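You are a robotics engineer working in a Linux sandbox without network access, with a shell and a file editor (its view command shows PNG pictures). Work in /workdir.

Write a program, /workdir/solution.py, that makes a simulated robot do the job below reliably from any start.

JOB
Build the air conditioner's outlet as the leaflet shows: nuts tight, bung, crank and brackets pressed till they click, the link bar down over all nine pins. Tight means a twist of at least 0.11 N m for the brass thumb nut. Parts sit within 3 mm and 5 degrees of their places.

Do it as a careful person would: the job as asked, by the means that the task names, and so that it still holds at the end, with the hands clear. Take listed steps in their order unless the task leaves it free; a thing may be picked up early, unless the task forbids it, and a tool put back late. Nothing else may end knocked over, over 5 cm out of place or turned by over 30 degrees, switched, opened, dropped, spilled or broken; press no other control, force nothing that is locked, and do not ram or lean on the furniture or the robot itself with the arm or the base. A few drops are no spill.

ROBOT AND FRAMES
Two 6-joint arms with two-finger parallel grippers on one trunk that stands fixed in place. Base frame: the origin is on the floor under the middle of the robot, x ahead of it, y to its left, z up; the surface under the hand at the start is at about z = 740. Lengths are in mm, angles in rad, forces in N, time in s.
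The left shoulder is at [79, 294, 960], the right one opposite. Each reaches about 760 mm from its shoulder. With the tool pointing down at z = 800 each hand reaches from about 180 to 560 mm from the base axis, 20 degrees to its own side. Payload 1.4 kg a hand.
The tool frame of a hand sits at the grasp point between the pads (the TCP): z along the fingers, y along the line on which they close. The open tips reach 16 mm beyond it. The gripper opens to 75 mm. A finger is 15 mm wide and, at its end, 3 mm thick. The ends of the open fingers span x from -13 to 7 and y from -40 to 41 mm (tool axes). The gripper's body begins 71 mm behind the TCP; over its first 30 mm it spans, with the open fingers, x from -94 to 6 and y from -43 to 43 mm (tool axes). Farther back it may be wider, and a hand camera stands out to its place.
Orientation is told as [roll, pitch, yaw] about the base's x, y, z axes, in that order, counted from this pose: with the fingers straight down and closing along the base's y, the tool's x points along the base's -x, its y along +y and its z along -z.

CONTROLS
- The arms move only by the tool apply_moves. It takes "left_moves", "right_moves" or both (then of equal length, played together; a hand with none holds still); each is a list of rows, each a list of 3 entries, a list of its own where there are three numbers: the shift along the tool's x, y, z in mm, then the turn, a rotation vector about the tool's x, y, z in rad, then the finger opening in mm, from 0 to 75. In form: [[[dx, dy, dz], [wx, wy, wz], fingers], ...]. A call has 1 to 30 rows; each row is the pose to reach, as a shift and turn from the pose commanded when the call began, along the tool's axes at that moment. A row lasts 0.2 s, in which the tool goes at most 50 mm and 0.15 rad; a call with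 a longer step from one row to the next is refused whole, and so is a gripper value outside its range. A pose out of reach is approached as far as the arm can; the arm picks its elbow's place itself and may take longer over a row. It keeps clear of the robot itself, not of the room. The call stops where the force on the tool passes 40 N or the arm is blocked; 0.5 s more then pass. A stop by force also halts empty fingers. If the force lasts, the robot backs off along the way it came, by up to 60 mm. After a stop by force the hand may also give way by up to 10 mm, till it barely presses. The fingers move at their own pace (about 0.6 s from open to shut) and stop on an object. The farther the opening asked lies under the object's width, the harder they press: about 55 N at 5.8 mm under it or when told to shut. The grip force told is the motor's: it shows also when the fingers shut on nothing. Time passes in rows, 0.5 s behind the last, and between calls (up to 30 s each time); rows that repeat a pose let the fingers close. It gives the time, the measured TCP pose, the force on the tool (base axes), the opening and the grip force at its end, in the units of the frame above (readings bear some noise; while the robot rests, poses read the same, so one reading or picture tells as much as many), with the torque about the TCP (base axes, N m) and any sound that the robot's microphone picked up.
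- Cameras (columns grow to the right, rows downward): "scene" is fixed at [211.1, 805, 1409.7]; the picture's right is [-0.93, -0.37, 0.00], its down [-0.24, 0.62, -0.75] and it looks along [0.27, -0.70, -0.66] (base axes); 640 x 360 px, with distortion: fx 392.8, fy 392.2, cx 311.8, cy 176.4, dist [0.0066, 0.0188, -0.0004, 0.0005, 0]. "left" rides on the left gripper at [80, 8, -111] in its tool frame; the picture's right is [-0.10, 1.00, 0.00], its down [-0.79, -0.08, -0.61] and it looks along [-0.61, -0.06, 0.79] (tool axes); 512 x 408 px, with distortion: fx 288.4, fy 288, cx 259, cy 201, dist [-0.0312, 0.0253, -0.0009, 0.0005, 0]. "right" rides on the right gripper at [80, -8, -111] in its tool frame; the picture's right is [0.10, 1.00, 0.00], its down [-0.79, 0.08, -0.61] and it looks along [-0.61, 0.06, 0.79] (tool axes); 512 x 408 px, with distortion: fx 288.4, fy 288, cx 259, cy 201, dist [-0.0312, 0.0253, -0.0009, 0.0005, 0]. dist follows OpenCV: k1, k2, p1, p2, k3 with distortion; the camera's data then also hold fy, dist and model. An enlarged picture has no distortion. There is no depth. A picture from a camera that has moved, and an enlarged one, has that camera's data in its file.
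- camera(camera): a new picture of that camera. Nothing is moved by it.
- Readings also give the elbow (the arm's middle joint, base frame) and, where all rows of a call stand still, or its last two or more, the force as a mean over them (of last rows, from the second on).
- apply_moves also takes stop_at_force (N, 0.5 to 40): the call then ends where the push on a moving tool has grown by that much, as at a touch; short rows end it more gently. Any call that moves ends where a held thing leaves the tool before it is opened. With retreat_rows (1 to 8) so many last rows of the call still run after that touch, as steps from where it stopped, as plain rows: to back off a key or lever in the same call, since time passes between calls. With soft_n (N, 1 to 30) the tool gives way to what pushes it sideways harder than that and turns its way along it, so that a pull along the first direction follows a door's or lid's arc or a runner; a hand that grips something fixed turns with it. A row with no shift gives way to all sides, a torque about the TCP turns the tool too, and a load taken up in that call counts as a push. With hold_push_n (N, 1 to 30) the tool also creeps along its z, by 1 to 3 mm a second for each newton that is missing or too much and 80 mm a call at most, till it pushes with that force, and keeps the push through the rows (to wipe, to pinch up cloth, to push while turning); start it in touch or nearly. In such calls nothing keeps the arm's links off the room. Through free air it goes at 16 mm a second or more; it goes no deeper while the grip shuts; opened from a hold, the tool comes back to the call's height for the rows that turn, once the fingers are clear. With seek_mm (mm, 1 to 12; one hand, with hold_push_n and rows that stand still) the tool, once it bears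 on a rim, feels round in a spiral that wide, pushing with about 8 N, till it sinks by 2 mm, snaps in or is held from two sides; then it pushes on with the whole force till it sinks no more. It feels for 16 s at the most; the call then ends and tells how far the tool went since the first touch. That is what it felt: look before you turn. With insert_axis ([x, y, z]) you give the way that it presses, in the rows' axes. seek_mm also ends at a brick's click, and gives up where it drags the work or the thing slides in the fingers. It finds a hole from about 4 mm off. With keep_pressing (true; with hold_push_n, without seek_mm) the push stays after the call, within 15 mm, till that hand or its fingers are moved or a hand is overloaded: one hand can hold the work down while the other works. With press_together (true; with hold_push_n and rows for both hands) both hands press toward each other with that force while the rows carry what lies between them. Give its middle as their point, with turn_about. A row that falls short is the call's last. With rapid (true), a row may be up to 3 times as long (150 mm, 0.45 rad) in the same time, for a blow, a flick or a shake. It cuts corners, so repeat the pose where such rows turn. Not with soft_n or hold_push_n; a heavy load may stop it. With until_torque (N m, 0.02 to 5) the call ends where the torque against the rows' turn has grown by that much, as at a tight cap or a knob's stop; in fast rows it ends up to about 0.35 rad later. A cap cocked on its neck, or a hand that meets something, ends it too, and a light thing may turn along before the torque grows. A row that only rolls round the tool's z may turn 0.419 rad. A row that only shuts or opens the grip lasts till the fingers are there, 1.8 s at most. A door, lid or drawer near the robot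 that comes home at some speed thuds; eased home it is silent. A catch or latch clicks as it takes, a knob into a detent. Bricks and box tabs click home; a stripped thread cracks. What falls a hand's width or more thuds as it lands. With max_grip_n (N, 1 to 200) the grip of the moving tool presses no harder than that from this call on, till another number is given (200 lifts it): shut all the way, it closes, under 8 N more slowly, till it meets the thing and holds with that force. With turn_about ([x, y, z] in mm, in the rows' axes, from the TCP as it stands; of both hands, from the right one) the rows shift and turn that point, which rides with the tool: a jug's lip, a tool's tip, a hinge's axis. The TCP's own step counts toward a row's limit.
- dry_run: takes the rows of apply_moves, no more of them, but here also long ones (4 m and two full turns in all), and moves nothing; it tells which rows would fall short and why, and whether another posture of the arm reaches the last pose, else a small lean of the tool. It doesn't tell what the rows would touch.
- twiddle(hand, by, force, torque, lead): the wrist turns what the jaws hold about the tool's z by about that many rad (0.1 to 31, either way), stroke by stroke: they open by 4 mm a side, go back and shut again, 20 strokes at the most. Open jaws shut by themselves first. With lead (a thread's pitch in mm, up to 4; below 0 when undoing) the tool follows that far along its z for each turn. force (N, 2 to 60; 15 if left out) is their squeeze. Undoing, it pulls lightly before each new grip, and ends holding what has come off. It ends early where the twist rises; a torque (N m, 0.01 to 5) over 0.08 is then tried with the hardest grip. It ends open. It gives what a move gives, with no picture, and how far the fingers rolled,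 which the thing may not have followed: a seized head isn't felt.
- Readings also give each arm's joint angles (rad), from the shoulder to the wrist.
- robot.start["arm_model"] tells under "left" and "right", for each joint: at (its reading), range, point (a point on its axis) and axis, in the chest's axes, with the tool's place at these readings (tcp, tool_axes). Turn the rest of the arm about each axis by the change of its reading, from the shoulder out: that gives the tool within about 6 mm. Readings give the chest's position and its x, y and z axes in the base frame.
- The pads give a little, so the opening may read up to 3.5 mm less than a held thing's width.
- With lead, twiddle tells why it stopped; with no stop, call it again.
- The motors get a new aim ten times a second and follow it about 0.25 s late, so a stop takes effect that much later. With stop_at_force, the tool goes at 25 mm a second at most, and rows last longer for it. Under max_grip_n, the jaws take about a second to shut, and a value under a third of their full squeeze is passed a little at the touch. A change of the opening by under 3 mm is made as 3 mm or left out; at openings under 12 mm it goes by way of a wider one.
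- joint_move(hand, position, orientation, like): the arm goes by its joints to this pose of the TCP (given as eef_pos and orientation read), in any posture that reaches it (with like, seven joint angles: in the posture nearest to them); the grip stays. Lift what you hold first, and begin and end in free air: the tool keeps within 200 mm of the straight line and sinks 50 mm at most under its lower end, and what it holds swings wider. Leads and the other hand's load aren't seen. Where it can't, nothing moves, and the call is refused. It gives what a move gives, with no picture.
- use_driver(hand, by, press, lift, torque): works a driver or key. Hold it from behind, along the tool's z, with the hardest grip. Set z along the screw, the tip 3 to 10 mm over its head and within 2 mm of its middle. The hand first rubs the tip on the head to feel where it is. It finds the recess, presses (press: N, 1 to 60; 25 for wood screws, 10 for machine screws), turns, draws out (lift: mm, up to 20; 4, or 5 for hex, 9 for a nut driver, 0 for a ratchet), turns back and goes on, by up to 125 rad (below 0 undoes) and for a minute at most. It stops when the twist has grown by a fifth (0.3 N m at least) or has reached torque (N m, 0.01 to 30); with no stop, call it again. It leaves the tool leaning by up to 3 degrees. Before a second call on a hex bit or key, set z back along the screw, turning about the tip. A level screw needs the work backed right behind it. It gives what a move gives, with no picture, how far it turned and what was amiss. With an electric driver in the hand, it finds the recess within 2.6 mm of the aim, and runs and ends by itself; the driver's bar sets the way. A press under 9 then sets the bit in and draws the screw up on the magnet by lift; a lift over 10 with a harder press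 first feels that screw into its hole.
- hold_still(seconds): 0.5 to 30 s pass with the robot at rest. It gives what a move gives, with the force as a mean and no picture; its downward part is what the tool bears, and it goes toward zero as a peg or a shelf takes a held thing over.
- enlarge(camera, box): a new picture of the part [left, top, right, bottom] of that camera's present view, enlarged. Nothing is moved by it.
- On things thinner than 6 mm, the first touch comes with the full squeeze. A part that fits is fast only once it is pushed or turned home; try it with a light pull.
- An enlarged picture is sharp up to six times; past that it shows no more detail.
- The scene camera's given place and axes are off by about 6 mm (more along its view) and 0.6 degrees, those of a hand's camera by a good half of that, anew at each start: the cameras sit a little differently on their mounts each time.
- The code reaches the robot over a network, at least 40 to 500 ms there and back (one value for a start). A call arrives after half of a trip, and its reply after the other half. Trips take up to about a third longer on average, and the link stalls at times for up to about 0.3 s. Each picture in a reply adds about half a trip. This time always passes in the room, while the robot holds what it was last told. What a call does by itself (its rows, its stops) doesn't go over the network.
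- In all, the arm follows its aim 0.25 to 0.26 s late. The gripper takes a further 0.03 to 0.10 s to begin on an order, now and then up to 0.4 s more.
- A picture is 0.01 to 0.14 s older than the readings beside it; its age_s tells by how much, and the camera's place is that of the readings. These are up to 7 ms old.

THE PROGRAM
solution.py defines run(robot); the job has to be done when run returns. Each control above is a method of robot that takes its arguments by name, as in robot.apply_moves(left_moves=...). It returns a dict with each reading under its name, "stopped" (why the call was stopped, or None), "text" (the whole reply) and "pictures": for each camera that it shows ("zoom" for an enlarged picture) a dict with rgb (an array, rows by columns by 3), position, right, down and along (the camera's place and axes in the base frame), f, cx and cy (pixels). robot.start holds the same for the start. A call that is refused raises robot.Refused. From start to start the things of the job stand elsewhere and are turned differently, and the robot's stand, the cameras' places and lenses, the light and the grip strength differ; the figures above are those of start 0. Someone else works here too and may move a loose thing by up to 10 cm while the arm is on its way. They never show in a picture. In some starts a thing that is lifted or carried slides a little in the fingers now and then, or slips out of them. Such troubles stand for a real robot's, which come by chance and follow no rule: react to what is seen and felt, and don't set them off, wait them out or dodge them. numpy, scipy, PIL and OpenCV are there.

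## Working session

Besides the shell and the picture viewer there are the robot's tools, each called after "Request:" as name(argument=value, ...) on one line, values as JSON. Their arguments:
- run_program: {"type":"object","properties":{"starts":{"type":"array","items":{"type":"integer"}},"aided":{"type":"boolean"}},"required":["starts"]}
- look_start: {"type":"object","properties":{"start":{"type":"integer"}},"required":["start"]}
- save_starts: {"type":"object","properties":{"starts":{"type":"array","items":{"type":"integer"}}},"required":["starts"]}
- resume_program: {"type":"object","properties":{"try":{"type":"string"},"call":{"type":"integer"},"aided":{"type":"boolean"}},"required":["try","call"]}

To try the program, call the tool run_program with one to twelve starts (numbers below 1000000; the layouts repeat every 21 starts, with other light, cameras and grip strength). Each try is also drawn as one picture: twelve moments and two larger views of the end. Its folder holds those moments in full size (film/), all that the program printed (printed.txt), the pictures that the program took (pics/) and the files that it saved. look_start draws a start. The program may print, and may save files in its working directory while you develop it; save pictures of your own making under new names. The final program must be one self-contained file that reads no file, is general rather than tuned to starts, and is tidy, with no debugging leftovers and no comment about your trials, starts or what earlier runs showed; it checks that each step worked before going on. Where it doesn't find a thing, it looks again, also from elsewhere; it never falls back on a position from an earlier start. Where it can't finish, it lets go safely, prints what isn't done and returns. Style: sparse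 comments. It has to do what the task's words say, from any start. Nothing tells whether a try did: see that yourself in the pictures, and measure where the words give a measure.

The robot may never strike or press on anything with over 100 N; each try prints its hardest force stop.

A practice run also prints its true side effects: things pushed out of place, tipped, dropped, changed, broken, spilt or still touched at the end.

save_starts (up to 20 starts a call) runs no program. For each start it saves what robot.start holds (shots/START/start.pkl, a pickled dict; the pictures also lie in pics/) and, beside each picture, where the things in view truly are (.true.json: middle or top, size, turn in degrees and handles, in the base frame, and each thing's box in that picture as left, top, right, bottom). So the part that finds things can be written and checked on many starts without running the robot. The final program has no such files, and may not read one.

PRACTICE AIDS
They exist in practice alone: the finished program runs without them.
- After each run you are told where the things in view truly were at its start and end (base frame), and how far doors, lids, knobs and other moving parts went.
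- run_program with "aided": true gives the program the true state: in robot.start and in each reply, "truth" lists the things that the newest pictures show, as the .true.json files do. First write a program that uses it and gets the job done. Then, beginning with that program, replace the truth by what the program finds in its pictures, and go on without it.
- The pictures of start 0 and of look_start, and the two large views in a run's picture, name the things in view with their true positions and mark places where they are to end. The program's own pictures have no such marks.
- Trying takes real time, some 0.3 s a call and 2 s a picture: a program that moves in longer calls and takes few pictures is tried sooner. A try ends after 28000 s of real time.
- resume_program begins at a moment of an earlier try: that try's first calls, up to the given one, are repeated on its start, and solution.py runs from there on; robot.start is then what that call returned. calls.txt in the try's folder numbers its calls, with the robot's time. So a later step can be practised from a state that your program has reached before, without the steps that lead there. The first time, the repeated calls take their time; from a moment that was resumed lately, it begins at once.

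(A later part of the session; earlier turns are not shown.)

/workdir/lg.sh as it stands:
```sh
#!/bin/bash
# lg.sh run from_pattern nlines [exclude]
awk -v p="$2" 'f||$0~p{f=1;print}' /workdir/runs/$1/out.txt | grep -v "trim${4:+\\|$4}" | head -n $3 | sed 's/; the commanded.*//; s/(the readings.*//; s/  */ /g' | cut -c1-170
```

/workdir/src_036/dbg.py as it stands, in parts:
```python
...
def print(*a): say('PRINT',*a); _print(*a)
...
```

```bash
cd /workdir; ./lg.sh 036_start104 'FITTED bracket' 120 'misfit' | cut -c1-150
```

```text
2074 c1074 FITTED bracket base [524.3 96.9 739.4] y-91 t0
2074 c1074 FIT bracket [195. -39. 4.7] cpu330
2089 c1079 v395 see base 0.97/56 s12 [ 1. -3.9 -1.4 -0.2 0. -0.5] 
2089 c1080 v396 see bracket 0.91/100 s0 [-1.2 -0.8 0.9 0.5 -0.3 -0.4] 
2089 c1080 examine bracket True [ 612.2 -179.5 746.2] y-135 t89 w0.00
2094 c1083 v398 see bracket 0.99/90 s1 [-0.5 1.1 0.3 -0.2 -0.1 -0. ] 
2094 c1083 carry bracket right w30.0 cost17.0 from [ 621.8 -160.2 760.8] y-116 t40 to [ 441.9 -191.3 775.7] y120 t40 table
2128 c1086 v399 see bracket 0.87/126 s0 [-0.6 -0. -0.5 0.1 0.1 0. ] 
2130 c1088 v400 see bracket 0.95/107 s2 [-0.1 0. 0.8 -0.3 0.1 0.1] 
2133 c1090 v401 see bracket 0.92/103 s1 [-0.1 -0.5 0.3 -0.4 0.3 0.1] 
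2138 c1094 v402 held bracket 0.93/104 s0 [ 0.5 -0.1 -1. -0.2 0.5 0. ] 
2138 c1094 picked inhand [-0.7 -0. -0.4 -0.1 0.3 -0.1]
2138 c1094 place w 29.0 53.0
2146 c1097 v403 held bracket 0.96/72 s0 [ 0.1 0. -0.2 0.2 -0. 0.1] 
2146 c1097 at [-0.2 -0.3 25.2] [ 0.1 0.1 -0.2] F [ 0. -0.2 0.6]
2149 c1099 v404 held bracket 0.88/89 s0 [-0. 0. 0.1 0.2 0. 0.1] 
2149 c1099 at [-0.1 0.2 8.2] [ 0.2 0.1 -0.2] F [-0.5 0.8 1.2]
2152 c1100 placed F [-0.1 -0.5 4.1]
2152 c1100 release w 29.0
2161 c1105 v405 see base 0.99/67 s2 [ 0.8 -1. 0. 0. -0. -0.2] 
2161 c1105 v405 see parts block 1.00/122 s1 [-0.1 0.4 0.5 0. -0.1 -0. ] 
2161 c1106 v406 see bracket 0.99/128 s0 [-0.1 0. 0.6 -0.2 -0.5 -0. ] 
2161 c1106 examine bracket True [ 431.1 -172.8 761. ] y157 t90 w1.49
2161 c1106 carry bracket right w30.0 cost9.6 from [ 449.3 -204.7 772.1] y120 t40 to [ 562. -172.7 781.6] y-92 t50 parts block
2176 c1108 v407 see bracket 1.00/132 s3 [-1.6 -0.8 0.2 -0.3 0.7 0.1] 
2179 c1110 v408 see bracket 1.00/144 s3 [ 0.1 -0.8 -0.1 -0.3 0.2 -0.1] 
2182 c1112 v409 see bracket 0.99/175 s2 [ 0.1 -0.5 0.3 0.1 0.3 -0.1] 
2191 c1118 v410 held bracket 0.92/142 s1 [-0.1 0.1 -0.6 0.1 -0.5 0.4] 
2191 c1118 picked inhand [-1.1 0. -0.4 0.2 -0.8 0.4]
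2191 c1118 place w 29.1 52.9
2200 c1121 v411 see parts block 1.00/124 s3 [ 0.4 -2.3 -0.2 -0.3 0. -0.1] 
2200 c1122 v412 see parts block 1.00/100 s1 [ 0.3 -0.2 0.1 -0.2 -0. -0.1] 
2200 c1122 v412 held bracket 0.92/81 s0 [ 0. 0. -0.2 -0. 0.1 -0. ] 
2200 c1122 at [-0.5 2.2 36.6] [0.2 0.3 0.4] F [-0.2 0. 0.6]
2203 c1124 v413 see parts block 0.95/92 s1 [ 0.2 0. 0.2 -0.1 0.1 0.2] 
2203 c1124 v413 held bracket 0.93/97 s0 [ 0.1 -0. -0.3 -0. -0.2 -0. ] 
2203 c1124 at [-0.3 0.8 13.7] [ 0.2 -0.1 0.1] F [-0.1 -0.5 -0.2]
2206 c1126 v414 see parts block 0.87/74 s0 [-0.1 -0.7 0.4 -0.2 0. -0. ] 
2206 c1126 v414 held bracket 0.76/110 s0 [-0.1 -0. 0.2 -0. -0. -0.1] 
2206 c1126 at [-0.3 0.7 4.8] [ 0.2 -0.1 0. ] F [-2.9 0.3 0. ]
2210 c1127 placed F [ 0.7 -0.3 0.6]
2210 c1127 release w 29.1
2219 c1132 v415 see base 0.97/95 s1 [ 0.1 -0.6 -0.6 -0.1 -0. 0. ] 
2219 c1133 v416 see bracket 0.99/121 s1 [-0.3 1.1 0.9 0.1 -0.6 0.1] 
2219 c1133 carry bracket right w30.0 cost2.8 from [ 562.8 -163.2 781.3] y88 t10 to [ 480.3 -100.6 780.5] y89 t10 base
2226 c1135 v417 see bracket 0.97/105 s1 [-0. -1. 0.2 -0.4 -0.1 0.1] 
2229 c1137 v418 see bracket 0.89/107 s1 [ 0.1 -0.1 0.6 -0.3 -0.1 0.1] 
2232 c1139 v419 see bracket 0.87/122 s0 [-0.2 -0.1 -0. -0.1 -0.1 0.1] 
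2236 c1143 v420 held bracket 0.86/99 s0 [ 0.3 -0.1 -0.4 0.2 -0.1 0.1] 
2236 c1143 picked inhand [ 0.1 -0. -0.1 -0.1 0.1 -0.1]
2236 c1143 place w 29.1 52.9
2240 c1144 ! r F [-2.8 -1.7 -0.5] M [0.03, -0.02, 0.03] z837.1 w 0.0 stopped in row 6 (right hand): the held thing left the tool
2240 c1144 forget bracket [480.2 -99.1 800.9] y-91 t0
2242 c1145 PRINT again: the bracket has slipped out of the fingers
2242 c1145 search bracket
2248 c1147 v421 see base 0.99/115 s1 [-0.3 -0.7 -1. -0.1 0. 0. ] 
2248 c1147 v421 see parts block 1.00/79 s3 [-0. 1.3 0.8 0. -0. -0. ] 
2253 c1149 v422 see base 1.00/30 s1 [-0.4 0.9 -0.1 0.1 0.1 -0. ] 
2257 c1151 v423 see base 0.96/113 s0 [-0.3 0.6 0. 0.1 0. 0. ] 
2257 c1151 v423 see parts block 0.95/88 s2 [-0.5 1. 0.7 -0. -0.1 -0. ] 
2260 c1153 v424 see base 0.89/19 s3 [-2.1 0.3 -0.8 -0. 0.3 0. ] 
2336 c1194 thing base [523.3 94.5 739.4] y-91 t0 w0.94
2336 c1194 thing louvre [399.9 104.6 760.3] y87 t2 w0.92
2336 c1194 thing link bar [554.6 107.6 801.2] y-91 t0 w0.90
2336 c1194 thing rack [373. 106. 739.9] y87 t0 w0.94
2336 c1194 thing vane block [451.2 385.9 740.2] y-0 t0 w0.84
2336 c1194 thing parts block [ 447. -183.1 740.1] y-2 t0 w0.92
2336 c1194 thing leaflet [694.1 84. 744.3] y-87 t1 w0.94
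2336 c1194 thing vane [539.9 279.8 744.5] y-90 t0 w1.32
2336 c1194 thing vane [536.1 79.1 744.5] y-91 t0 w1.34
2336 c1194 thing vane [537.8 159.3 745.8] y-91 t1 w1.39
2336 c1194 thing vane [537. 119.9 744.1] y-92 t1 w1.41
2336 c1194 thing vane [539.1 239.4 744.4] y-91 t0 w1.04
2336 c1194 thing vane [534.3 -0.6 744.5] y-91 t0 w1.30
2336 c1194 thing vane [535.2 39.4 744.6] y-91 t0 w1.16
2336 c1194 thing vane [538.2 199. 744.4] y-92 t1 w1.20
2336 c1194 thing motor [534. -63.3 743.9] y-92 t0 w1.42
2336 c1194 thing nut [532.7 -89.7 763.5] y-91 t0 w1.47
2336 c1194 thing nut [533.7 -37.7 763.8] y-91 t0 w1.38
2336 c1194 thing crank [533.7 -63.3 765.9] y-91 t0 w1.43
2336 c1194 thing bung [566. 113.5 744.8] y134 t1 w1.51
2336 c1194 thing bracket [488.2 290.4 744.6] y89 t0 w1.48
2336 c1194 PRINT again: no bracket is to be seen
2336 c1194 search bracket
2348 c1197 v445 see base 0.99/116 s3 [ 1.1 -1.3 -1.1 -0.1 -0. -0.2] 
2348 c1197 v445 see parts block 1.00/78 s0 [ 0.1 0.3 0.5 0. -0. -0. ] 
2353 c1199 v446 see base 1.00/29 s2 [-0.6 1. -0.3 0.1 0.1 -0. ] 
2357 c1201 v447 see base 0.99/109 s1 [-0.3 1. 0.2 0.1 0. 0.1] 
2357 c1201 v447 see parts block 0.96/89 s1 [-0.4 0.5 0.7 -0. -0.1 0. ] 
2360 c1203 v448 see base 0.89/19 s3 [-2.2 -0.1 -1.1 -0.1 0.3 0. ] 
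2436 c1244 thing base [523.3 94.4 739.3] y-91 t0 w0.94
2436 c1244 thing louvre [399.9 104.5 760.4] y87 t2 w0.92
2436 c1244 thing link bar [554.6 107.5 801.2] y-91 t0 w0.90
2436 c1244 thing rack [373. 106. 739.9] y87 t0 w0.94
2436 c1244 thing vane block [451.2 385.9 740.2] y-0 t0 w0.84
2436 c1244 thing parts block [ 447.1 -183. 740.2] y-2 t0 w0.92
2436 c1244 thing leaflet [694.1 84. 744.3] y-87 t1 w0.94
2436 c1244 thing vane [539.8 279.7 744.5] y-90 t0 w1.32
2436 c1244 thing vane [536.1 79. 744.4] y-91 t0 w1.34
2436 c1244 thing vane [537.7 159.2 745.8] y-91 t1 w1.39
2436 c1244 thing vane [537. 119.8 744.1] y-92 t1 w1.41
2436 c1244 thing vane [539. 239.3 744.4] y-91 t0 w1.04
2436 c1244 thing vane [534.3 -0.7 744.5] y-91 t0 w1.30
2436 c1244 thing vane [535.2 39.3 744.6] y-91 t0 w1.16
2436 c1244 thing vane [538.1 198.9 744.4] y-92 t1 w1.20
2436 c1244 thing motor [534. -63.4 743.9] y-92 t0 w1.42
2436 c1244 thing nut [532.7 -89.8 763.5] y-91 t0 w1.47
2436 c1244 thing nut [533.7 -37.8 763.8] y-91 t0 w1.38
2436 c1244 thing crank [533.7 -63.4 765.8] y-91 t0 w1.43
2436 c1244 thing bung [566. 113.5 744.8] y134 t1 w1.51
2436 c1244 thing bracket [488.2 290.3 744.6] y89 t0 w1.48
2436 c1244 PRINT again: no bracket is to be seen
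2436 c1244 search bracket
2448 c1247 v469 see base 0.99/116 s4 [ 1.2 -1.4 -1. -0.1 -0.1 -0.2] 
2448 c1247 v469 see parts block 1.00/78 s0 [ 0.1 0.1 0.4 0. -0. 0. ] 
2453 c1249 v470 see base 0.98/29 s2 [-0.4 1.3 0. 0.2 0.1 -0. ] 
2456 c1251 v471 see base 0.99/112 s1 [-0.6 0.7 -0.1 0.1 0.1 0.1] 
2456 c1251 v471 see parts block 0.95/89 s1 [-0.6 0.5 0.9 -0.1 -0.1 -0. ] 
2460 c1253 v472 see base 0.94/19 s3 [-2.1 0.1 -0.8 -0. 0.3 0. ] 
2535 c1294 thing base [523.3 94.4 739.3] y-91 t0 w0.94
```

```bash
cd /workdir; for s in 88 93 96 98 99 100 101 102 103 105 106; do echo "== $s"; grep "sorted\|measure louvre" runs/036_start$s/out.txt | tail -3 | sed 's/  */ /g; s/, / /g' | cut -c1-170; done
```

```text
== 88
2647 c1250 sorted True [407.6 -74.8 759.7] y91 t2 [[103 102 98 99 100 102 102 103 115 114 114 130 130 130 117 112 114 116 114 114 114 113 111 111 107]]
2704 c1276 sorted True [550. -66.1 766.3] y89 t0 [[113 113 114 113 113 114 114 113 113 113 113 118 128 122 116 111 110 111 107 106 102 101 98 94 93]]
2704 c1276 measure louvre [ 0.6 -39.5 28.6] [-0.8 0.1 -0.1] ray [-6.7 4.7 5.8] base [511. -65.6] 89.3
== 93
2082 c1119 sorted True [357.1 64.7 760.1] y88 t2 [[89 94 97 100 103 105 105 108 110 111 114 130 130 130 108 101 98 95 94 94 94 90 89 83 82]]
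2130 c1145 sorted True [466.2 112.8 766.2] y-89 t0 [[113 112 113 113 112 112 113 113 111 107 110 130 128 130 115 111 111 111 108 107 105 102 99 96 93]]
2130 c1145 measure louvre [ -1.1 -38.9 29. ] [ 0.8 -0.1 0. ] ray [-6.6 -4.7 5.9] base [505.2 113.3] -89.3
== 96
2232 c1211 sorted True [400.4 104.4 759.3] y86 t1 [[91 96 102 103 105 106 111 110 111 115 118 130 130 130 110 103 105 103 102 103 94 92 91 91 92]]
2277 c1237 sorted True [476.2 124. 766.2] y90 t0 [[97 101 103 105 108 108 109 110 112 114 130 130 130 130 119 116 115 117 117 117 117 117 117 117 117]]
2277 c1237 measure louvre [ 2.6 -38. 26.1] [ 2.1 0. 179.9] ray [-6.6 -3.7 6.6] base [515.2 123.9] -90.1
== 98
2296 c1191 sorted True [390.5 99.3 759.6] y90 t1 [[98 104 105 107 111 113 112 116 117 118 121 130 130 130 113 108 107 107 98 96 93 91 92 90 88]]
2342 c1217 sorted True [487.7 97.6 766.2] y88 t0 [[103 104 106 106 109 112 109 113 112 113 130 130 130 130 115 108 115 113 113 114 113 114 114 114 114]]
2342 c1217 measure louvre [ 2.1 -37.9 26.5] [ 1.8 0.1 179.9] ray [-6.5 -3.6 6.7] base [526.7 96.1] -92.1
== 99
2643 c1331 sorted True [445. 96.9 759.8] y91 t2 [[91 94 98 101 107 109 108 107 110 112 118 129 129 129 108 102 103 101 100 94 93 90 89 87 89]]
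2690 c1358 sorted True [507.2 88.2 765.9] y91 t0 [[93 98 101 103 104 107 108 110 111 117 130 130 130 130 113 106 112 112 112 112 112 112 112 112 112]]
2690 c1358 measure louvre [ 1.5 -38. 26.2] [ 2.9 0.1 179.9] ray [-6.7 -3.6 6.5] base [546.2 88.8] -89.1
== 100
2486 c1123 sorted True [388. 73.1 759.9] y90 t1 [[103 104 106 107 108 108 109 110 111 113 116 129 129 129 109 100 105 93 93 91 87 87 89 88 86]]
2548 c1151 sorted True [473.4 75.4 766.3] y89 t0 [[94 95 98 104 103 107 109 110 111 113 116 130 130 130 121 118 116 118 118 118 118 118 118 118 118]]
2548 c1151 measure louvre [ 0.8 -38.2 26.9] [ 1.9 0.1 -179.9] ray [-6.6 -3.7 6.6] base [512.3 74.5] -91.3
== 101
2544 c1246 sorted True [446.2 95.6 760.2] y92 t1 [[97 101 101 102 107 112 110 110 114 116 119 130 130 130 109 106 105 105 93 94 92 91 89 88 89]]
2596 c1272 sorted True [524. 97.3 766.5] y-95 t0 [[115 115 115 115 115 114 114 112 113 113 117 130 130 130 117 113 113 111 111 109 107 103 99 97 97]]
2596 c1272 measure louvre [ 0.3 -38.2 27.5] [1.4 0.1 0. ] ray [-6.4 -3.7 6.8] base [562.9 94.2] -94.6
== 102
2266 c1005 sorted True [336.9 101.7 760.5] y90 t1 [[94 97 100 103 104 107 108 109 112 114 120 130 130 130 109 103 103 102 94 91 89 87 85 84 85]]
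2323 c1032 sorted True [436.6 102.4 766.3] y89 t0 [[96 99 102 103 105 106 108 110 111 111 115 130 130 130 119 117 116 117 117 117 117 117 117 117 117]]
2323 c1032 measure louvre [ 0.8 -38.3 26.5] [ 1.9 0. 180. ] ray [-6.5 -3.7 6.6] base [475.6 101.5] -91.3
== 103
2302 c1224 sorted True [388.1 23.1 759.6] y91 t1 [[105 108 107 107 107 109 110 110 111 113 117 129 129 129 108 102 98 98 98 97 91 89 92 93 95]]
2358 c1251 sorted True [473.8 23.9 766.3] y92 t0 [[109 107 107 109 108 109 113 111 111 113 118 127 127 118 116 115 103 108 108 109 109 108 107 105 105]]
2358 c1251 measure louvre [ 0.9 -38. 27. ] [ 1.7 0.2 -180. ] ray [-7.3 -3.1 6.1] base [512.8 25.1] -88.1
== 105
2032 c1117 sorted True [376.9 59.2 759.6] y86 t1 [[104 105 107 107 108 110 109 113 112 114 118 130 130 130 109 105 103 96 93 93 90 89 90 89 90]]
2083 c1145 sorted True [474.9 46.2 766.3] y92 t0 [[109 107 108 110 110 109 111 111 112 113 116 124 125 121 117 116 106 112 111 110 112 112 108 106 106]]
2083 c1145 measure louvre [ 1.1 -38.2 26.6] [ 1.9 0.2 -179.9] ray [-7.3 -3.1 6.1] base [513.9 47.3] -88.4
== 106
2125 c1039 sorted True [352.5 116. 760.6] y92 t1 [[94 98 101 104 105 110 112 113 115 118 117 130 130 130 108 102 100 100 99 93 90 86 85 84 83]]
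2181 c1069 sorted True [433.2 107.2 766.2] y89 t0 [[96 100 103 106 107 108 112 112 111 112 116 130 130 130 117 110 114 117 117 117 117 117 117 117 117]]
2181 c1069 measure louvre [ 0.9 -38.1 26.6] [ 2.6 0.1 180. ] ray [-6.5 -3.7 6.6] base [472.2 106.6] -90.9
```

```bash
cd /workdir; cat > /tmp/pic.py <<'E'
import glob,re,sys,os
def raw(run,n):
    f=sorted(glob.glob(f'/workdir/runs/{run}/pics/*.png'),key=lambda p:int(os.path.basename(p).split('_')[0]))
    return f[n+2]
if __name__=='__main__': print(*[raw(sys.argv[1],int(n)) for n in sys.argv[2:]])
E
python mont.py v/a.jpg 2 1 $(python /tmp/pic.py 036_start104 421 422 423 424); sed -n 1,28p src/parts.py; sed -n 41,58p src/parts.py; ./lg.sh 036_start104 '^2535 c1294 PRINT' 70 'thing\|see base\|see parts' | cut -c1-130
```

```text
# ---------------------------------------------------------------- what the things look like

ACROSS = rot_z(math.pi / 2) @ rot_x(math.pi / 2)
RAIL_Y, RAIL_TOP = 13.0, 15.0
VANE_X = [-185.0 + 40 * i for i in range(8)]
STUD_X = (132.0, 184.0)
MOTOR_X = 158.0
DRAIN = (-20.0, 42.0)
SOCKETS = ((-195.0, -39.0), (195.0, -39.0))
MOTOR_HOLE = (45.0, 0.0)
BAR_HOLES = [-171.5 + 40 * i for i in range(8)] + [171.5]
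VANE_NESTS = [(x, y) for x in (-120, -40, 40, 120) for y in (-22, 22)]


def base_shape():
    solids = [block(-205, 205, -63, 63.3, 3.9, 4.2), block(-205, 111.9, 2, 24, 4.2, RAIL_TOP),
              block(-205, 111.7, 60.2, 63.35, 4.2, 22.4), rod(9.1, 4.2, 13.1, DRAIN)]
    holes = [level(circle(4.3, 16, (x, RAIL_Y)), RAIL_TOP) for x in VANE_X] + [level(circle(5.2, 20, DRAIN), 13.1)]
    for x, y in SOCKETS:
        solids.append(block(x - 9, x + 9, y - 15.9, y + 15.9, 4.2, 15, 2))
        holes.append(level(oblong(x - 4.3, x + 4.3, y - 10.3, y + 10.3), 15))
    for x in STUD_X:
        solids += [rod(5.9, 4.2, 22, (x, RAIL_Y)), turned([(2.55, 22), (2.55, 37), (2.0, 37.9)], (x, RAIL_Y))]
    return Shape(solids, holes, 2.5)


def bracket_shape():
    tenon = [level(oblong(d - 4, 4 - d, d - 10, 10 - d), z) for d, z in ((1.35, 0), (0, 1.3), (0, 10.25))]
    prongs = [[level(oblong(d - 5.9, 5.9 - d, y + d - 4.8, y + 4.8 - d), z) for d, z in ((0, 22.2), (0, 32.9), (2.1, 35))]
              for y in (10.2, -10.2)]
    return Shape([tenon, block(-5.9, 5.9, -15, 15, 10.25, 22.2)] + prongs, step=1)


def motor_shape():
    round_end, square_end = oblong(-33, 33, -7, 7, 6), oblong(-33, 33, -7, 7, 3.5)
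    plate = np.vstack([round_end[:5], square_end[5:15], round_end[15:]])
    return Shape([turned([(13.3, 0), (14.1, 1.1), (14.1, 19.4)]), slab(plate, 19.0, 19.4),
                  turned([(2.41, 19.4), (2.41, 30.6), (1.9, 31.1)])],
                 [level(circle(3.17, 16, (x, 0)), 19.4) for x in (-26, 26)], step=1)


def bung_shape():
    return Shape([turned([(3.9, 0), (4.95, 1.1), (4.95, 7.5)]), turned([(8.5, 7.5), (8.5, 17.6), (7.5, 18.6)])], step=1)
```

View /workdir/v/a.jpg

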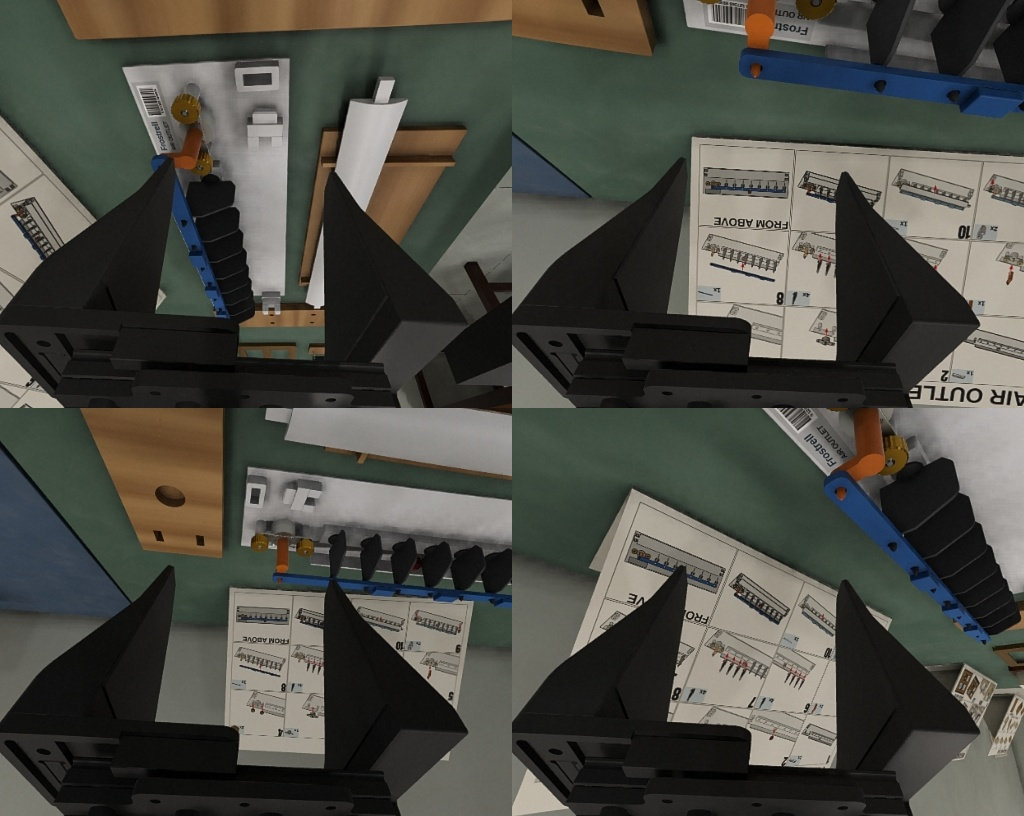

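```bash
cd /workdir; sed -n '1,/^def locate/p' src/see.py; cat dev.py | head -40
```

```text
# ---------------------------------------------------------------- pictures and edge models

class View:
    """An undistorted picture; T is where its camera is thought to be."""

    def __init__(self, picture, T):
        img = np.ascontiguousarray(picture['rgb'])
        self.f = vec(picture['f'], picture.get('fy', picture['f']))
        self.c = vec(picture['cx'], picture['cy']) - 0.5
        if picture.get('dist') is not None:
            K = np.array([[self.f[0], 0, self.c[0]], [0, self.f[1], self.c[1]], [0, 0, 1]])
            mx, my = cv2.initUndistortRectifyMap(K, np.array(picture['dist'], float), None, K,
                                                 img.shape[1::-1], cv2.CV_32FC1)
            img = cv2.remap(img, mx, my, cv2.INTER_CUBIC, borderMode=cv2.BORDER_REPLICATE)
        self.raw = img
        self.img = cv2.GaussianBlur(img.astype(np.float32), (0, 0), 0.8)
        self.h, self.w = img.shape[:2]
        self.T = T
        self.blocked = np.zeros((self.h, self.w), bool)
        self.colours = self.load = self._grain = None

    def grain(self):
        """The edges' directions as doubled angles, nearly regardless of their contrast."""
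        if self._grain is None:
            gx, gy = (cv2.Sobel(self.img, cv2.CV_32F, *d, scale=1 / 8) for d in ((1, 0), (0, 1)))
            xx, yy, xy = (gx * gx).mean(2), (gy * gy).mean(2), (gx * gy).mean(2)
            self._grain = np.dstack([xx - yy, 2 * xy]) / (xx + yy + 9)[..., None]
        return self._grain * ~self.blocked[..., None]

    def window(self, middle, half, size):
        """The geometry of a square cut from the picture and scaled to size, and its pixels here."""
        cut, scale = copy.copy(self), size / (2 * half)
        cut.f, cut.c, cut.w, cut.h = self.f * scale, (self.c - middle + half) * scale, size, size
        return cut, np.stack(np.meshgrid(*[np.arange(size)] * 2), -1) / scale + middle - half

    def pixels(self, local):
        return local[..., :2] / np.maximum(local[..., 2:], 1.0) * self.f + self.c

    def project(self, pts):
        return self.pixels(apply(inv(self.T), pts))

    def on_plane(self, uv, z):
        d = (np.asarray(uv, float) - self.c) / self.f
        d = np.concatenate([d, np.ones(d.shape[:-1] + (1,))], -1) @ self.T[:3, :3].T
        return self.T[:3, 3] + d * ((z - self.T[2, 3]) / np.minimum(d[..., 2:], -0.02))

    def free(self, uv, margin=2):
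        ok = ((uv > margin) & (uv < vec(self.w, self.h) - 1 - margin)).all(-1)
        i = np.where(ok[..., None], uv + 0.5, 0).astype(int)
        return ok & ~self.blocked[i[..., 1], i[..., 0]]


def sample(img, uv):
    uv = uv.astype(np.float32)
    return cv2.remap(img, uv[..., 0], uv[..., 1], cv2.INTER_LINEAR, borderMode=cv2.BORDER_REPLICATE)


def circle(r, n=24, at=(0, 0)):
    a = np.arange(n) * 2 * math.pi / n
    return np.stack([np.cos(a), np.sin(a)], 1) * r + at


def oblong(x0, x1, y0, y1, r=0.0):
    if r == 0:
        return np.array([[x1, y1], [x0, y1], [x0, y0], [x1, y0]], float)
    mids = [(x1 - r, y1 - r), (x0 + r, y1 - r), (x0 + r, y0 + r), (x1 - r, y0 + r)]
    a = np.arange(5) * math.pi / 8
    return np.concatenate([np.stack([np.cos(a + k * math.pi / 2), np.sin(a + k * math.pi / 2)], 1) * r + m
                           for k, m in enumerate(mids)])


def level(outline, z):
    return np.column_stack([outline, np.full(len(outline), float(z))])


def slab(outline, z0, z1):
    return [level(outline, z0), level(outline, z1)]


def block(x0, x1, y0, y1, z0, z1, r=0.0):
    return slab(oblong(x0, x1, y0, y1, r), z0, z1)


def turned(profile, at=(0, 0), n=24):
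    return [level(circle(r, n, at), z) for r, z in profile]


def rod(r, z0, z1, at=(0, 0)):
    return turned([(r, z0), (r, z1)], at)


def moved(T, rings):
    return [apply(T, r) for r in rings]


class Shape:
    """Convex solids, each a stack of rings, and the rims of holes in them; a well is a round hole that one can see into."""

    def __init__(self, solids, holes=(), step=2.0, well=None):
        self.solids, self.well = solids, well
        self.hulls = []
        edges = []
        for rings in solids:
            rings = np.array(rings)
            nxt = np.roll(rings, -1, 1)
            side = np.cross(nxt[1:] - rings[:-1], rings[1:] - nxt[:-1])
            side /= np.linalg.norm(side, axis=2, keepdims=True) + 1e-12
            top = unit(np.cross(rings[-1], nxt[-1]).sum(0))
            foot = -unit(np.cross(rings[0], nxt[0]).sum(0))
            n = rings.shape[1]
            faces = np.concatenate([np.tile(foot, (1, n, 1)), side, np.tile(top, (1, n, 1))])
            normals = np.vstack([side.reshape(-1, 3), top, foot])
            self.hulls.append((normals, (rings.reshape(-1, 3) @ normals.T).max(0)))
            for a, b, n1, n2 in ((rings, nxt, faces[:-1], faces[1:]),
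                                 (rings[:-1], rings[1:], side, np.roll(side, 1, 1))):
                e = np.concatenate([a, b, n1, n2], 2).reshape(-1, 12)
                edges.append(np.column_stack([e, np.zeros(len(e))]))
        for rim in holes:
            nxt = np.roll(rim, -1, 0)
            n = np.tile(unit(np.cross(rim, nxt).sum(0)), (len(rim), 1))
            edges.append(np.column_stack([rim, nxt, n, n, np.ones(len(rim))]))
        self.edges = E = np.vstack(edges)
        length = np.linalg.norm(E[:, 3:6] - E[:, :3], axis=1)
        count = np.where(length > 0.15, np.ceil(length / step), 0).astype(int)
        self.of = k = np.repeat(np.arange(len(E)), count)
        self.at = (np.arange(len(k)) - np.repeat(np.cumsum(count) - count, count) + 0.5) / count[k]
        self.tangent = (E[k, 3:6] - E[k, :3]) / length[k, None]
        self.points = E[k, :3] + self.at[:, None] * (E[k, 3:6] - E[k, :3])
        self.length = length[k] / count[k]
        self.n1, self.n2, self.rim = E[k, 6:9], E[k, 9:12], E[k, 12] > 0
        self.crease = (self.n1 * self.n2).sum(1) < 0.85
        self.corners = np.vstack([np.vstack(r) for r in solids])
        flush = np.zeros(len(k), bool)
        for a, b in ((self.n1, self.n2), (self.n2, self.n1)):
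            beyond = self.points + 0.3 * (b - a * (a * b).sum(1, keepdims=True))
            flush |= self.crease & self.holds(beyond - 0.07 * a) & ~self.holds(beyond + 0.07 * a)
        self.keep(~flush)

    def holds(self, pts):
        return np.any([(pts @ normals.T < offsets).all(1) for normals, offsets in self.hulls], 0)

    def keep(self, which):
        for name in ('of', 'at', 'tangent', 'points', 'length', 'n1', 'n2', 'rim', 'crease'):
            setattr(self, name, getattr(self, name)[which])

    def hides(self, pts, eye, skin=0.12):
        hidden = np.zeros(len(pts), bool)
        for normals, offsets in self.hulls:
            a = pts @ normals.T - offsets + skin
            b = eye @ normals.T - offsets + skin
            t = a / np.where(np.abs(a - b) < 1e-9, 1e-9, a - b)
            enter = np.where(a > 0, np.where(b > 0, 2, t), 0).max(1)
            leave = np.where((b > 0) & (a <= 0), t, 1).min(1)
            hidden |= enter < leave
        if self.well is not None:
            middle = self.well.mean(0)
            through = pts + (eye - pts) * ((middle[2] - pts[:, 2:]) / (eye[2] - pts[:, 2:]))
            hidden &= np.linalg.norm(through - middle, axis=1) > np.linalg.norm(self.well[0] - middle) - 1
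        return hidden

    def seen(self, eye, outline=False):
        """The edge points that show from eye."""
        ray = eye - self.points
        f1, f2 = (self.n1 * ray).sum(1) > 0, (self.n2 * ray).sum(1) > 0
        k = np.flatnonzero((f1 != f2) | (f1 & (self.rim | (self.crease & (not outline)))))
        out = (self.n1[k] + self.n2[k]) * 0.15
        return k[~self.hides(self.points[k] + out, eye)], f1 != f2


def disc(r):
    return cv2.getStructuringElement(cv2.MORPH_ELLIPSE, (2 * int(r) + 1,) * 2)


def silhouette(solids, view, T, grow=0, floor=-1e9):
    m = np.zeros((view.h, view.w), np.uint8)
    C = inv(view.T)
    for rings in solids:
        local = apply(C, np.maximum(apply(T, np.vstack(rings)), (-1e9, -1e9, floor)))
        if local[:, 2].min() > 10:
            uv = np.clip(view.pixels(local), -8000, 8000)
            cv2.fillConvexPoly(m, cv2.convexHull(np.round(uv * 16).astype(np.int32)), 1, shift=4)
    return (cv2.dilate(m, disc(grow)) if grow else m) > 0


def edge_points(shape, view, T, outline=False, screens=()):
    """Visible edge points with their pixels and outward normals in the picture."""
    C = inv(view.T) @ T
    eye = inv(C)[:3, 3]
    k, contour = shape.seen(eye, outline)
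    P = apply(C, shape.points[k])
    uv = view.pixels(P)
    keep = view.free(uv) & (P[:, 2] > 30)
    for other, To in screens:
        if keep.any():
            keep[keep] = ~other.hides(apply(inv(To) @ T, shape.points[k[keep]]),
                                      apply(inv(To), view.T[:3, 3]), -0.6)
    k, P, uv = k[keep], P[keep], uv[keep]
    t = view.pixels(P + 0.1 * shape.tangent[k] @ C[:3, :3].T) - uv
    size = np.linalg.norm(t, axis=1) + 1e-9
    n = np.stack([t[:, 1], -t[:, 0]], 1) / size[:, None]
    out = np.where(shape.rim[k, None], np.cross(shape.tangent[k], shape.n1[k]), shape.n1[k] + shape.n2[k])
    n *= np.where(((view.pixels(P + 0.1 * out @ C[:3, :3].T) - uv) * n).sum(1) < 0, -1, 1)[:, None]
    return k, uv, n, size * 10 * shape.length[k], contour[k]


def edge_search(img, uv, n, reach, sign):
    """Offset along n to the likeliest edge, and its strength; sign > 0 asks for darker inside."""
    s = np.arange(-math.ceil(reach) - 2, math.ceil(reach) + 3.0)
    t = np.stack([-n[:, 1], n[:, 0]], 1)
    line = uv[:, None] + s[None, :, None] * n[:, None]
    prof = sum(sample(img, line + d * t[:, None]) for d in (-1.2, 0, 1.2)).reshape(len(uv), len(s), -1) / 3
    g = (prof[:, 2:] - prof[:, :-2]) / 2
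    mag = np.sqrt((g * g).mean(2))
    mag = np.where(g.sum(2) * sign[:, None] < 0, 0, mag)
    mid = mag[:, 1:-1]
    peak = (mid >= mag[:, :-2]) & (mid > mag[:, 2:])
    worth = peak * mid / (mid + 6.0) * np.exp(-0.5 * (s[2:-2] / (0.7 * reach)) ** 2)
    j = worth.argmax(1)
    i = np.arange(len(uv))
    a, b, c = mag[i, j], mag[i, j + 1], mag[i, j + 2]
    return s[j + 2] + np.clip(0.5 * (a - c) / np.minimum(a - 2 * b + c, -1e-6), -0.5, 0.5), b * (worth[i, j] > 0)


def outline_search(away, body, uv, n):
    """The same for the outline of a patch; away tells how far each pixel lies outside it, and body is the shape's own."""
    here, *around = sample(away, uv + vec([0, 0], [2, 0], [0, 2], [-2, 0], [0, -2])[:, None])
    slope = np.subtract(around[:2], around[2:]).T
    outer = (sample(body.astype(np.uint8), (uv + 2.5 * n)[None])[0] == 0) & np.isfinite(here + slope.sum(1))
    way = np.where((outer & (here > 1))[:, None], slope, n)
    return way / (np.linalg.norm(way, axis=1, keepdims=True) + 1e-6), np.where(outer, -here, 0), 10.0 * outer


class Fit:
    """A pose with its covariance (in the pivot's axes) and the share of edges that agree."""

    def __init__(self, T, cov, score, amount):
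        self.T, self.cov, self.score, self.amount = T, cov, score, amount


def fit(shape, views, T0, sigma, pivot=None, reaches=(12, 8, 5, 3, 2), outline=False, dark=0,
        screens=(), start=None, away=None, floor=-1e9):
    """Refines T0 on the pictures' edges, or on a patch's outline; sigma is how far it may be off, in the pivot's axes."""
    P = np.eye(4) if pivot is None else pivot
    sigma = np.asarray(sigma, float)
    prior = np.diag(1 / (sigma * vec(1, 1, 1, DEG, DEG, DEG)) ** 2) if sigma.ndim == 1 else np.linalg.inv(sigma)
    T, H, score, amount = (T0 if start is None else start), prior, 0.0, 0.0
    pts = apply(inv(P), shape.points)
    for reach in reaches:
        found = []
        for view in views:
            k, uv, n, length, contour = edge_points(shape, view, T, outline, screens)
            if len(k):
                if away is None:
                    d, g = edge_search(view.img, uv, n, reach, np.where(shape.rim[k], 1 if dark <= 0 else -1, dark * contour))
                else:
                    n, d, g = outline_search(away, silhouette(shape.solids, view, T), uv, n)
                    g *= apply(T, shape.points[k])[:, 2] > floor
                found.append((view, k, uv + d[:, None] * n, n, np.minimum(length / 6, 1), g, contour | shape.rim[k]))
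        if not found:
            return Fit(T, np.linalg.inv(prior), 0.0, 0.0)
        for spread in (0.6 * reach, 0.4 * reach, 0.25 * reach):
            H, b = prior.copy(), -prior @ log(inv(T0 @ P) @ T @ P)
            agree = amount = 0.0
            for view, k, target, n, share, g, sure in found:
                C = inv(view.T) @ T @ P
                X = apply(C, pts[k])
                r = ((target - view.pixels(X)) * n).sum(1)
                a = n * view.f / X[:, 2:]
                a = np.column_stack([a, -(a * X[:, :2]).sum(1) / X[:, 2]]) @ C[:3, :3]
                J = np.column_stack([a, np.cross(pts[k], a)])
                w = share * g * g / (g * g + 9) / (1 + (r / spread) ** 2) ** 2 / max(spread, 0.7) ** 2
                H += J.T @ (J * w[:, None])
                b += J.T @ (w * r)
                agree += (share * sure * (np.abs(r) < 1.5) * (g > 1.5)).sum()
                amount += (share * sure).sum()
            T = T @ P @ exp(np.linalg.solve(H, b)) @ inv(P)
            score = agree / max(amount, 1e-6)
    return Fit(T, np.linalg.inv(H), score, amount)


def slides(view, uv, n, weight, spread, blur):
    """The shifts in the picture at which these edges find most of their like."""
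    far = int(min(3.5 * math.sqrt(np.linalg.eigvalsh(spread)[1]), 200))
    grain = np.pad(cv2.GaussianBlur(view.grain(), (0, 0), blur), ((far, far), (far, far), (0, 0)))
    corner = np.round(uv).astype(int)
    angle = np.column_stack([n[:, 0] ** 2 - n[:, 1] ** 2, 2 * n[:, 0] * n[:, 1]])
    lo = corner.min(0)
    stencil = np.zeros(tuple(np.ptp(corner, axis=0)[::-1] + 1) + (2,), np.float32)
    np.add.at(stencil, tuple((corner - lo).T[::-1]), angle * (weight / weight.sum())[:, None])
    window = grain[lo[1]:lo[1] + len(stencil) + 2 * far, lo[0]:lo[0] + stencil.shape[1] + 2 * far]
    worth = cv2.matchTemplate(np.ascontiguousarray(window, np.float32), stencil, cv2.TM_CCORR)
    d = np.stack(np.meshgrid(*[np.arange(-far, far + 1.0)] * 2), -1)
    worth *= np.exp(-np.einsum('abi,ij,abj->ab', d, np.linalg.inv(spread), d) / 40).astype(np.float32)
    peaks = np.argwhere((worth == cv2.dilate(worth, disc(4))) & (worth >= 0.6 * worth.max()))
    return [d[p] for p in sorted(map(tuple, peaks), key=lambda p: -worth[p])[:4]]


def locate(shape, view, T, cov, pivot, tint=None, **how):
import pickle,sys,glob,json,os
from mont import mont
for _f in ['kin','see']+[m for m in ['parts','belief','scene','plan'] if os.path.exists(f'/workdir/src/{m}.py')]: exec(open(f'/workdir/src/{_f}.py').read())
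np.set_printoptions(precision=2,suppress=True,linewidth=170)
def campose(P): return pose(P['position'], Rotation.from_matrix(np.array([P['right'],P['down'],P['along']]).T).as_matrix())
def load(run):
    L=pickle.load(open(f'/workdir/runs/{run}/log.pkl','rb'))
    for e in L: e['view']=View(e['pic'],campose(e['pic']))
    return L
def draw(view,items,k=2,outline=False,gain=1.0,crop=None):
    im=view.raw[:,:,::-1]
    if gain!=1: im=(255*(im/255.)**(1/gain)).astype(np.uint8)
    im=cv2.resize(im,None,fx=k,fy=k,interpolation=cv2.INTER_CUBIC)
    for i,(s,T) in enumerate(items):
        _,uv,n,_,c=edge_points(s,view,T,outline)
        for p in uv: cv2.circle(im,tuple(np.round(((p+.5)*k-.5)*8).astype(int)),6,[(0,0,255),(0,255,0),(255,0,255),(0,255,255)][i%4],-1,cv2.LINE_AA,3)
    if crop is not None: im=im[int(crop[1]*k):int(crop[3]*k),int(crop[0]*k):int(crop[2]*k)]
    return im
def grid(view,box=None,k=3,step=10,gain=1.0):
    if box is None: box=(0,0,view.w,view.h)
    im=view.raw[box[1]:box[3],box[0]:box[2],::-1]
    if gain!=1: im=(255*(im/255.)**(1/gain)).astype(np.uint8)
    im=cv2.resize(im,None,fx=k,fy=k,interpolation=cv2.INTER_CUBIC)
    for x in range(-(-box[0]//step)*step,box[2],step):
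        for y in range(-(-box[1]//step)*step,box[3],step):
            p=(int((x-box[0]+.5)*k),int((y-box[1]+.5)*k)); big=x%(5*step)==0 and y%(5*step)==0
            cv2.circle(im,p,2 if big else 1,(0,0,255),-1)
            if big: cv2.putText(im,f'{x},{y}',(p[0]+3,p[1]-3),0,0.4,(0,255,255),1)
    return im
def ortho(view,T,x0,x1,y0,y1,k=4,step=10,gain=1.0):
    xs,ys=np.meshgrid(np.arange(x0,x1,1/k),np.arange(y1,y0,-1/k))
    im=sample(view.raw,view.project(apply(T,np.stack([xs,ys,0*xs],-1))))[:,:,::-1].copy()
    if gain!=1: im=(255*(im/255.)**(1/gain)).astype(np.uint8)
    for x in range(-(-x0//step)*step,x1,step):
        for y in range(-(-y0//step)*step,y1,step):
            p=(int((x-x0)*k),int((y1-y)*k)); big=x%(5*step)==0 and y%(5*step)==0
            cv2.circle(im,p,2 if big else 1,(0,0,255),-1)
            if big: cv2.putText(im,f'{x},{y}',(p[0]+3,p[1]-3),0,0.4,(0,200,255),1)
    return im
def gripmask(L):
```

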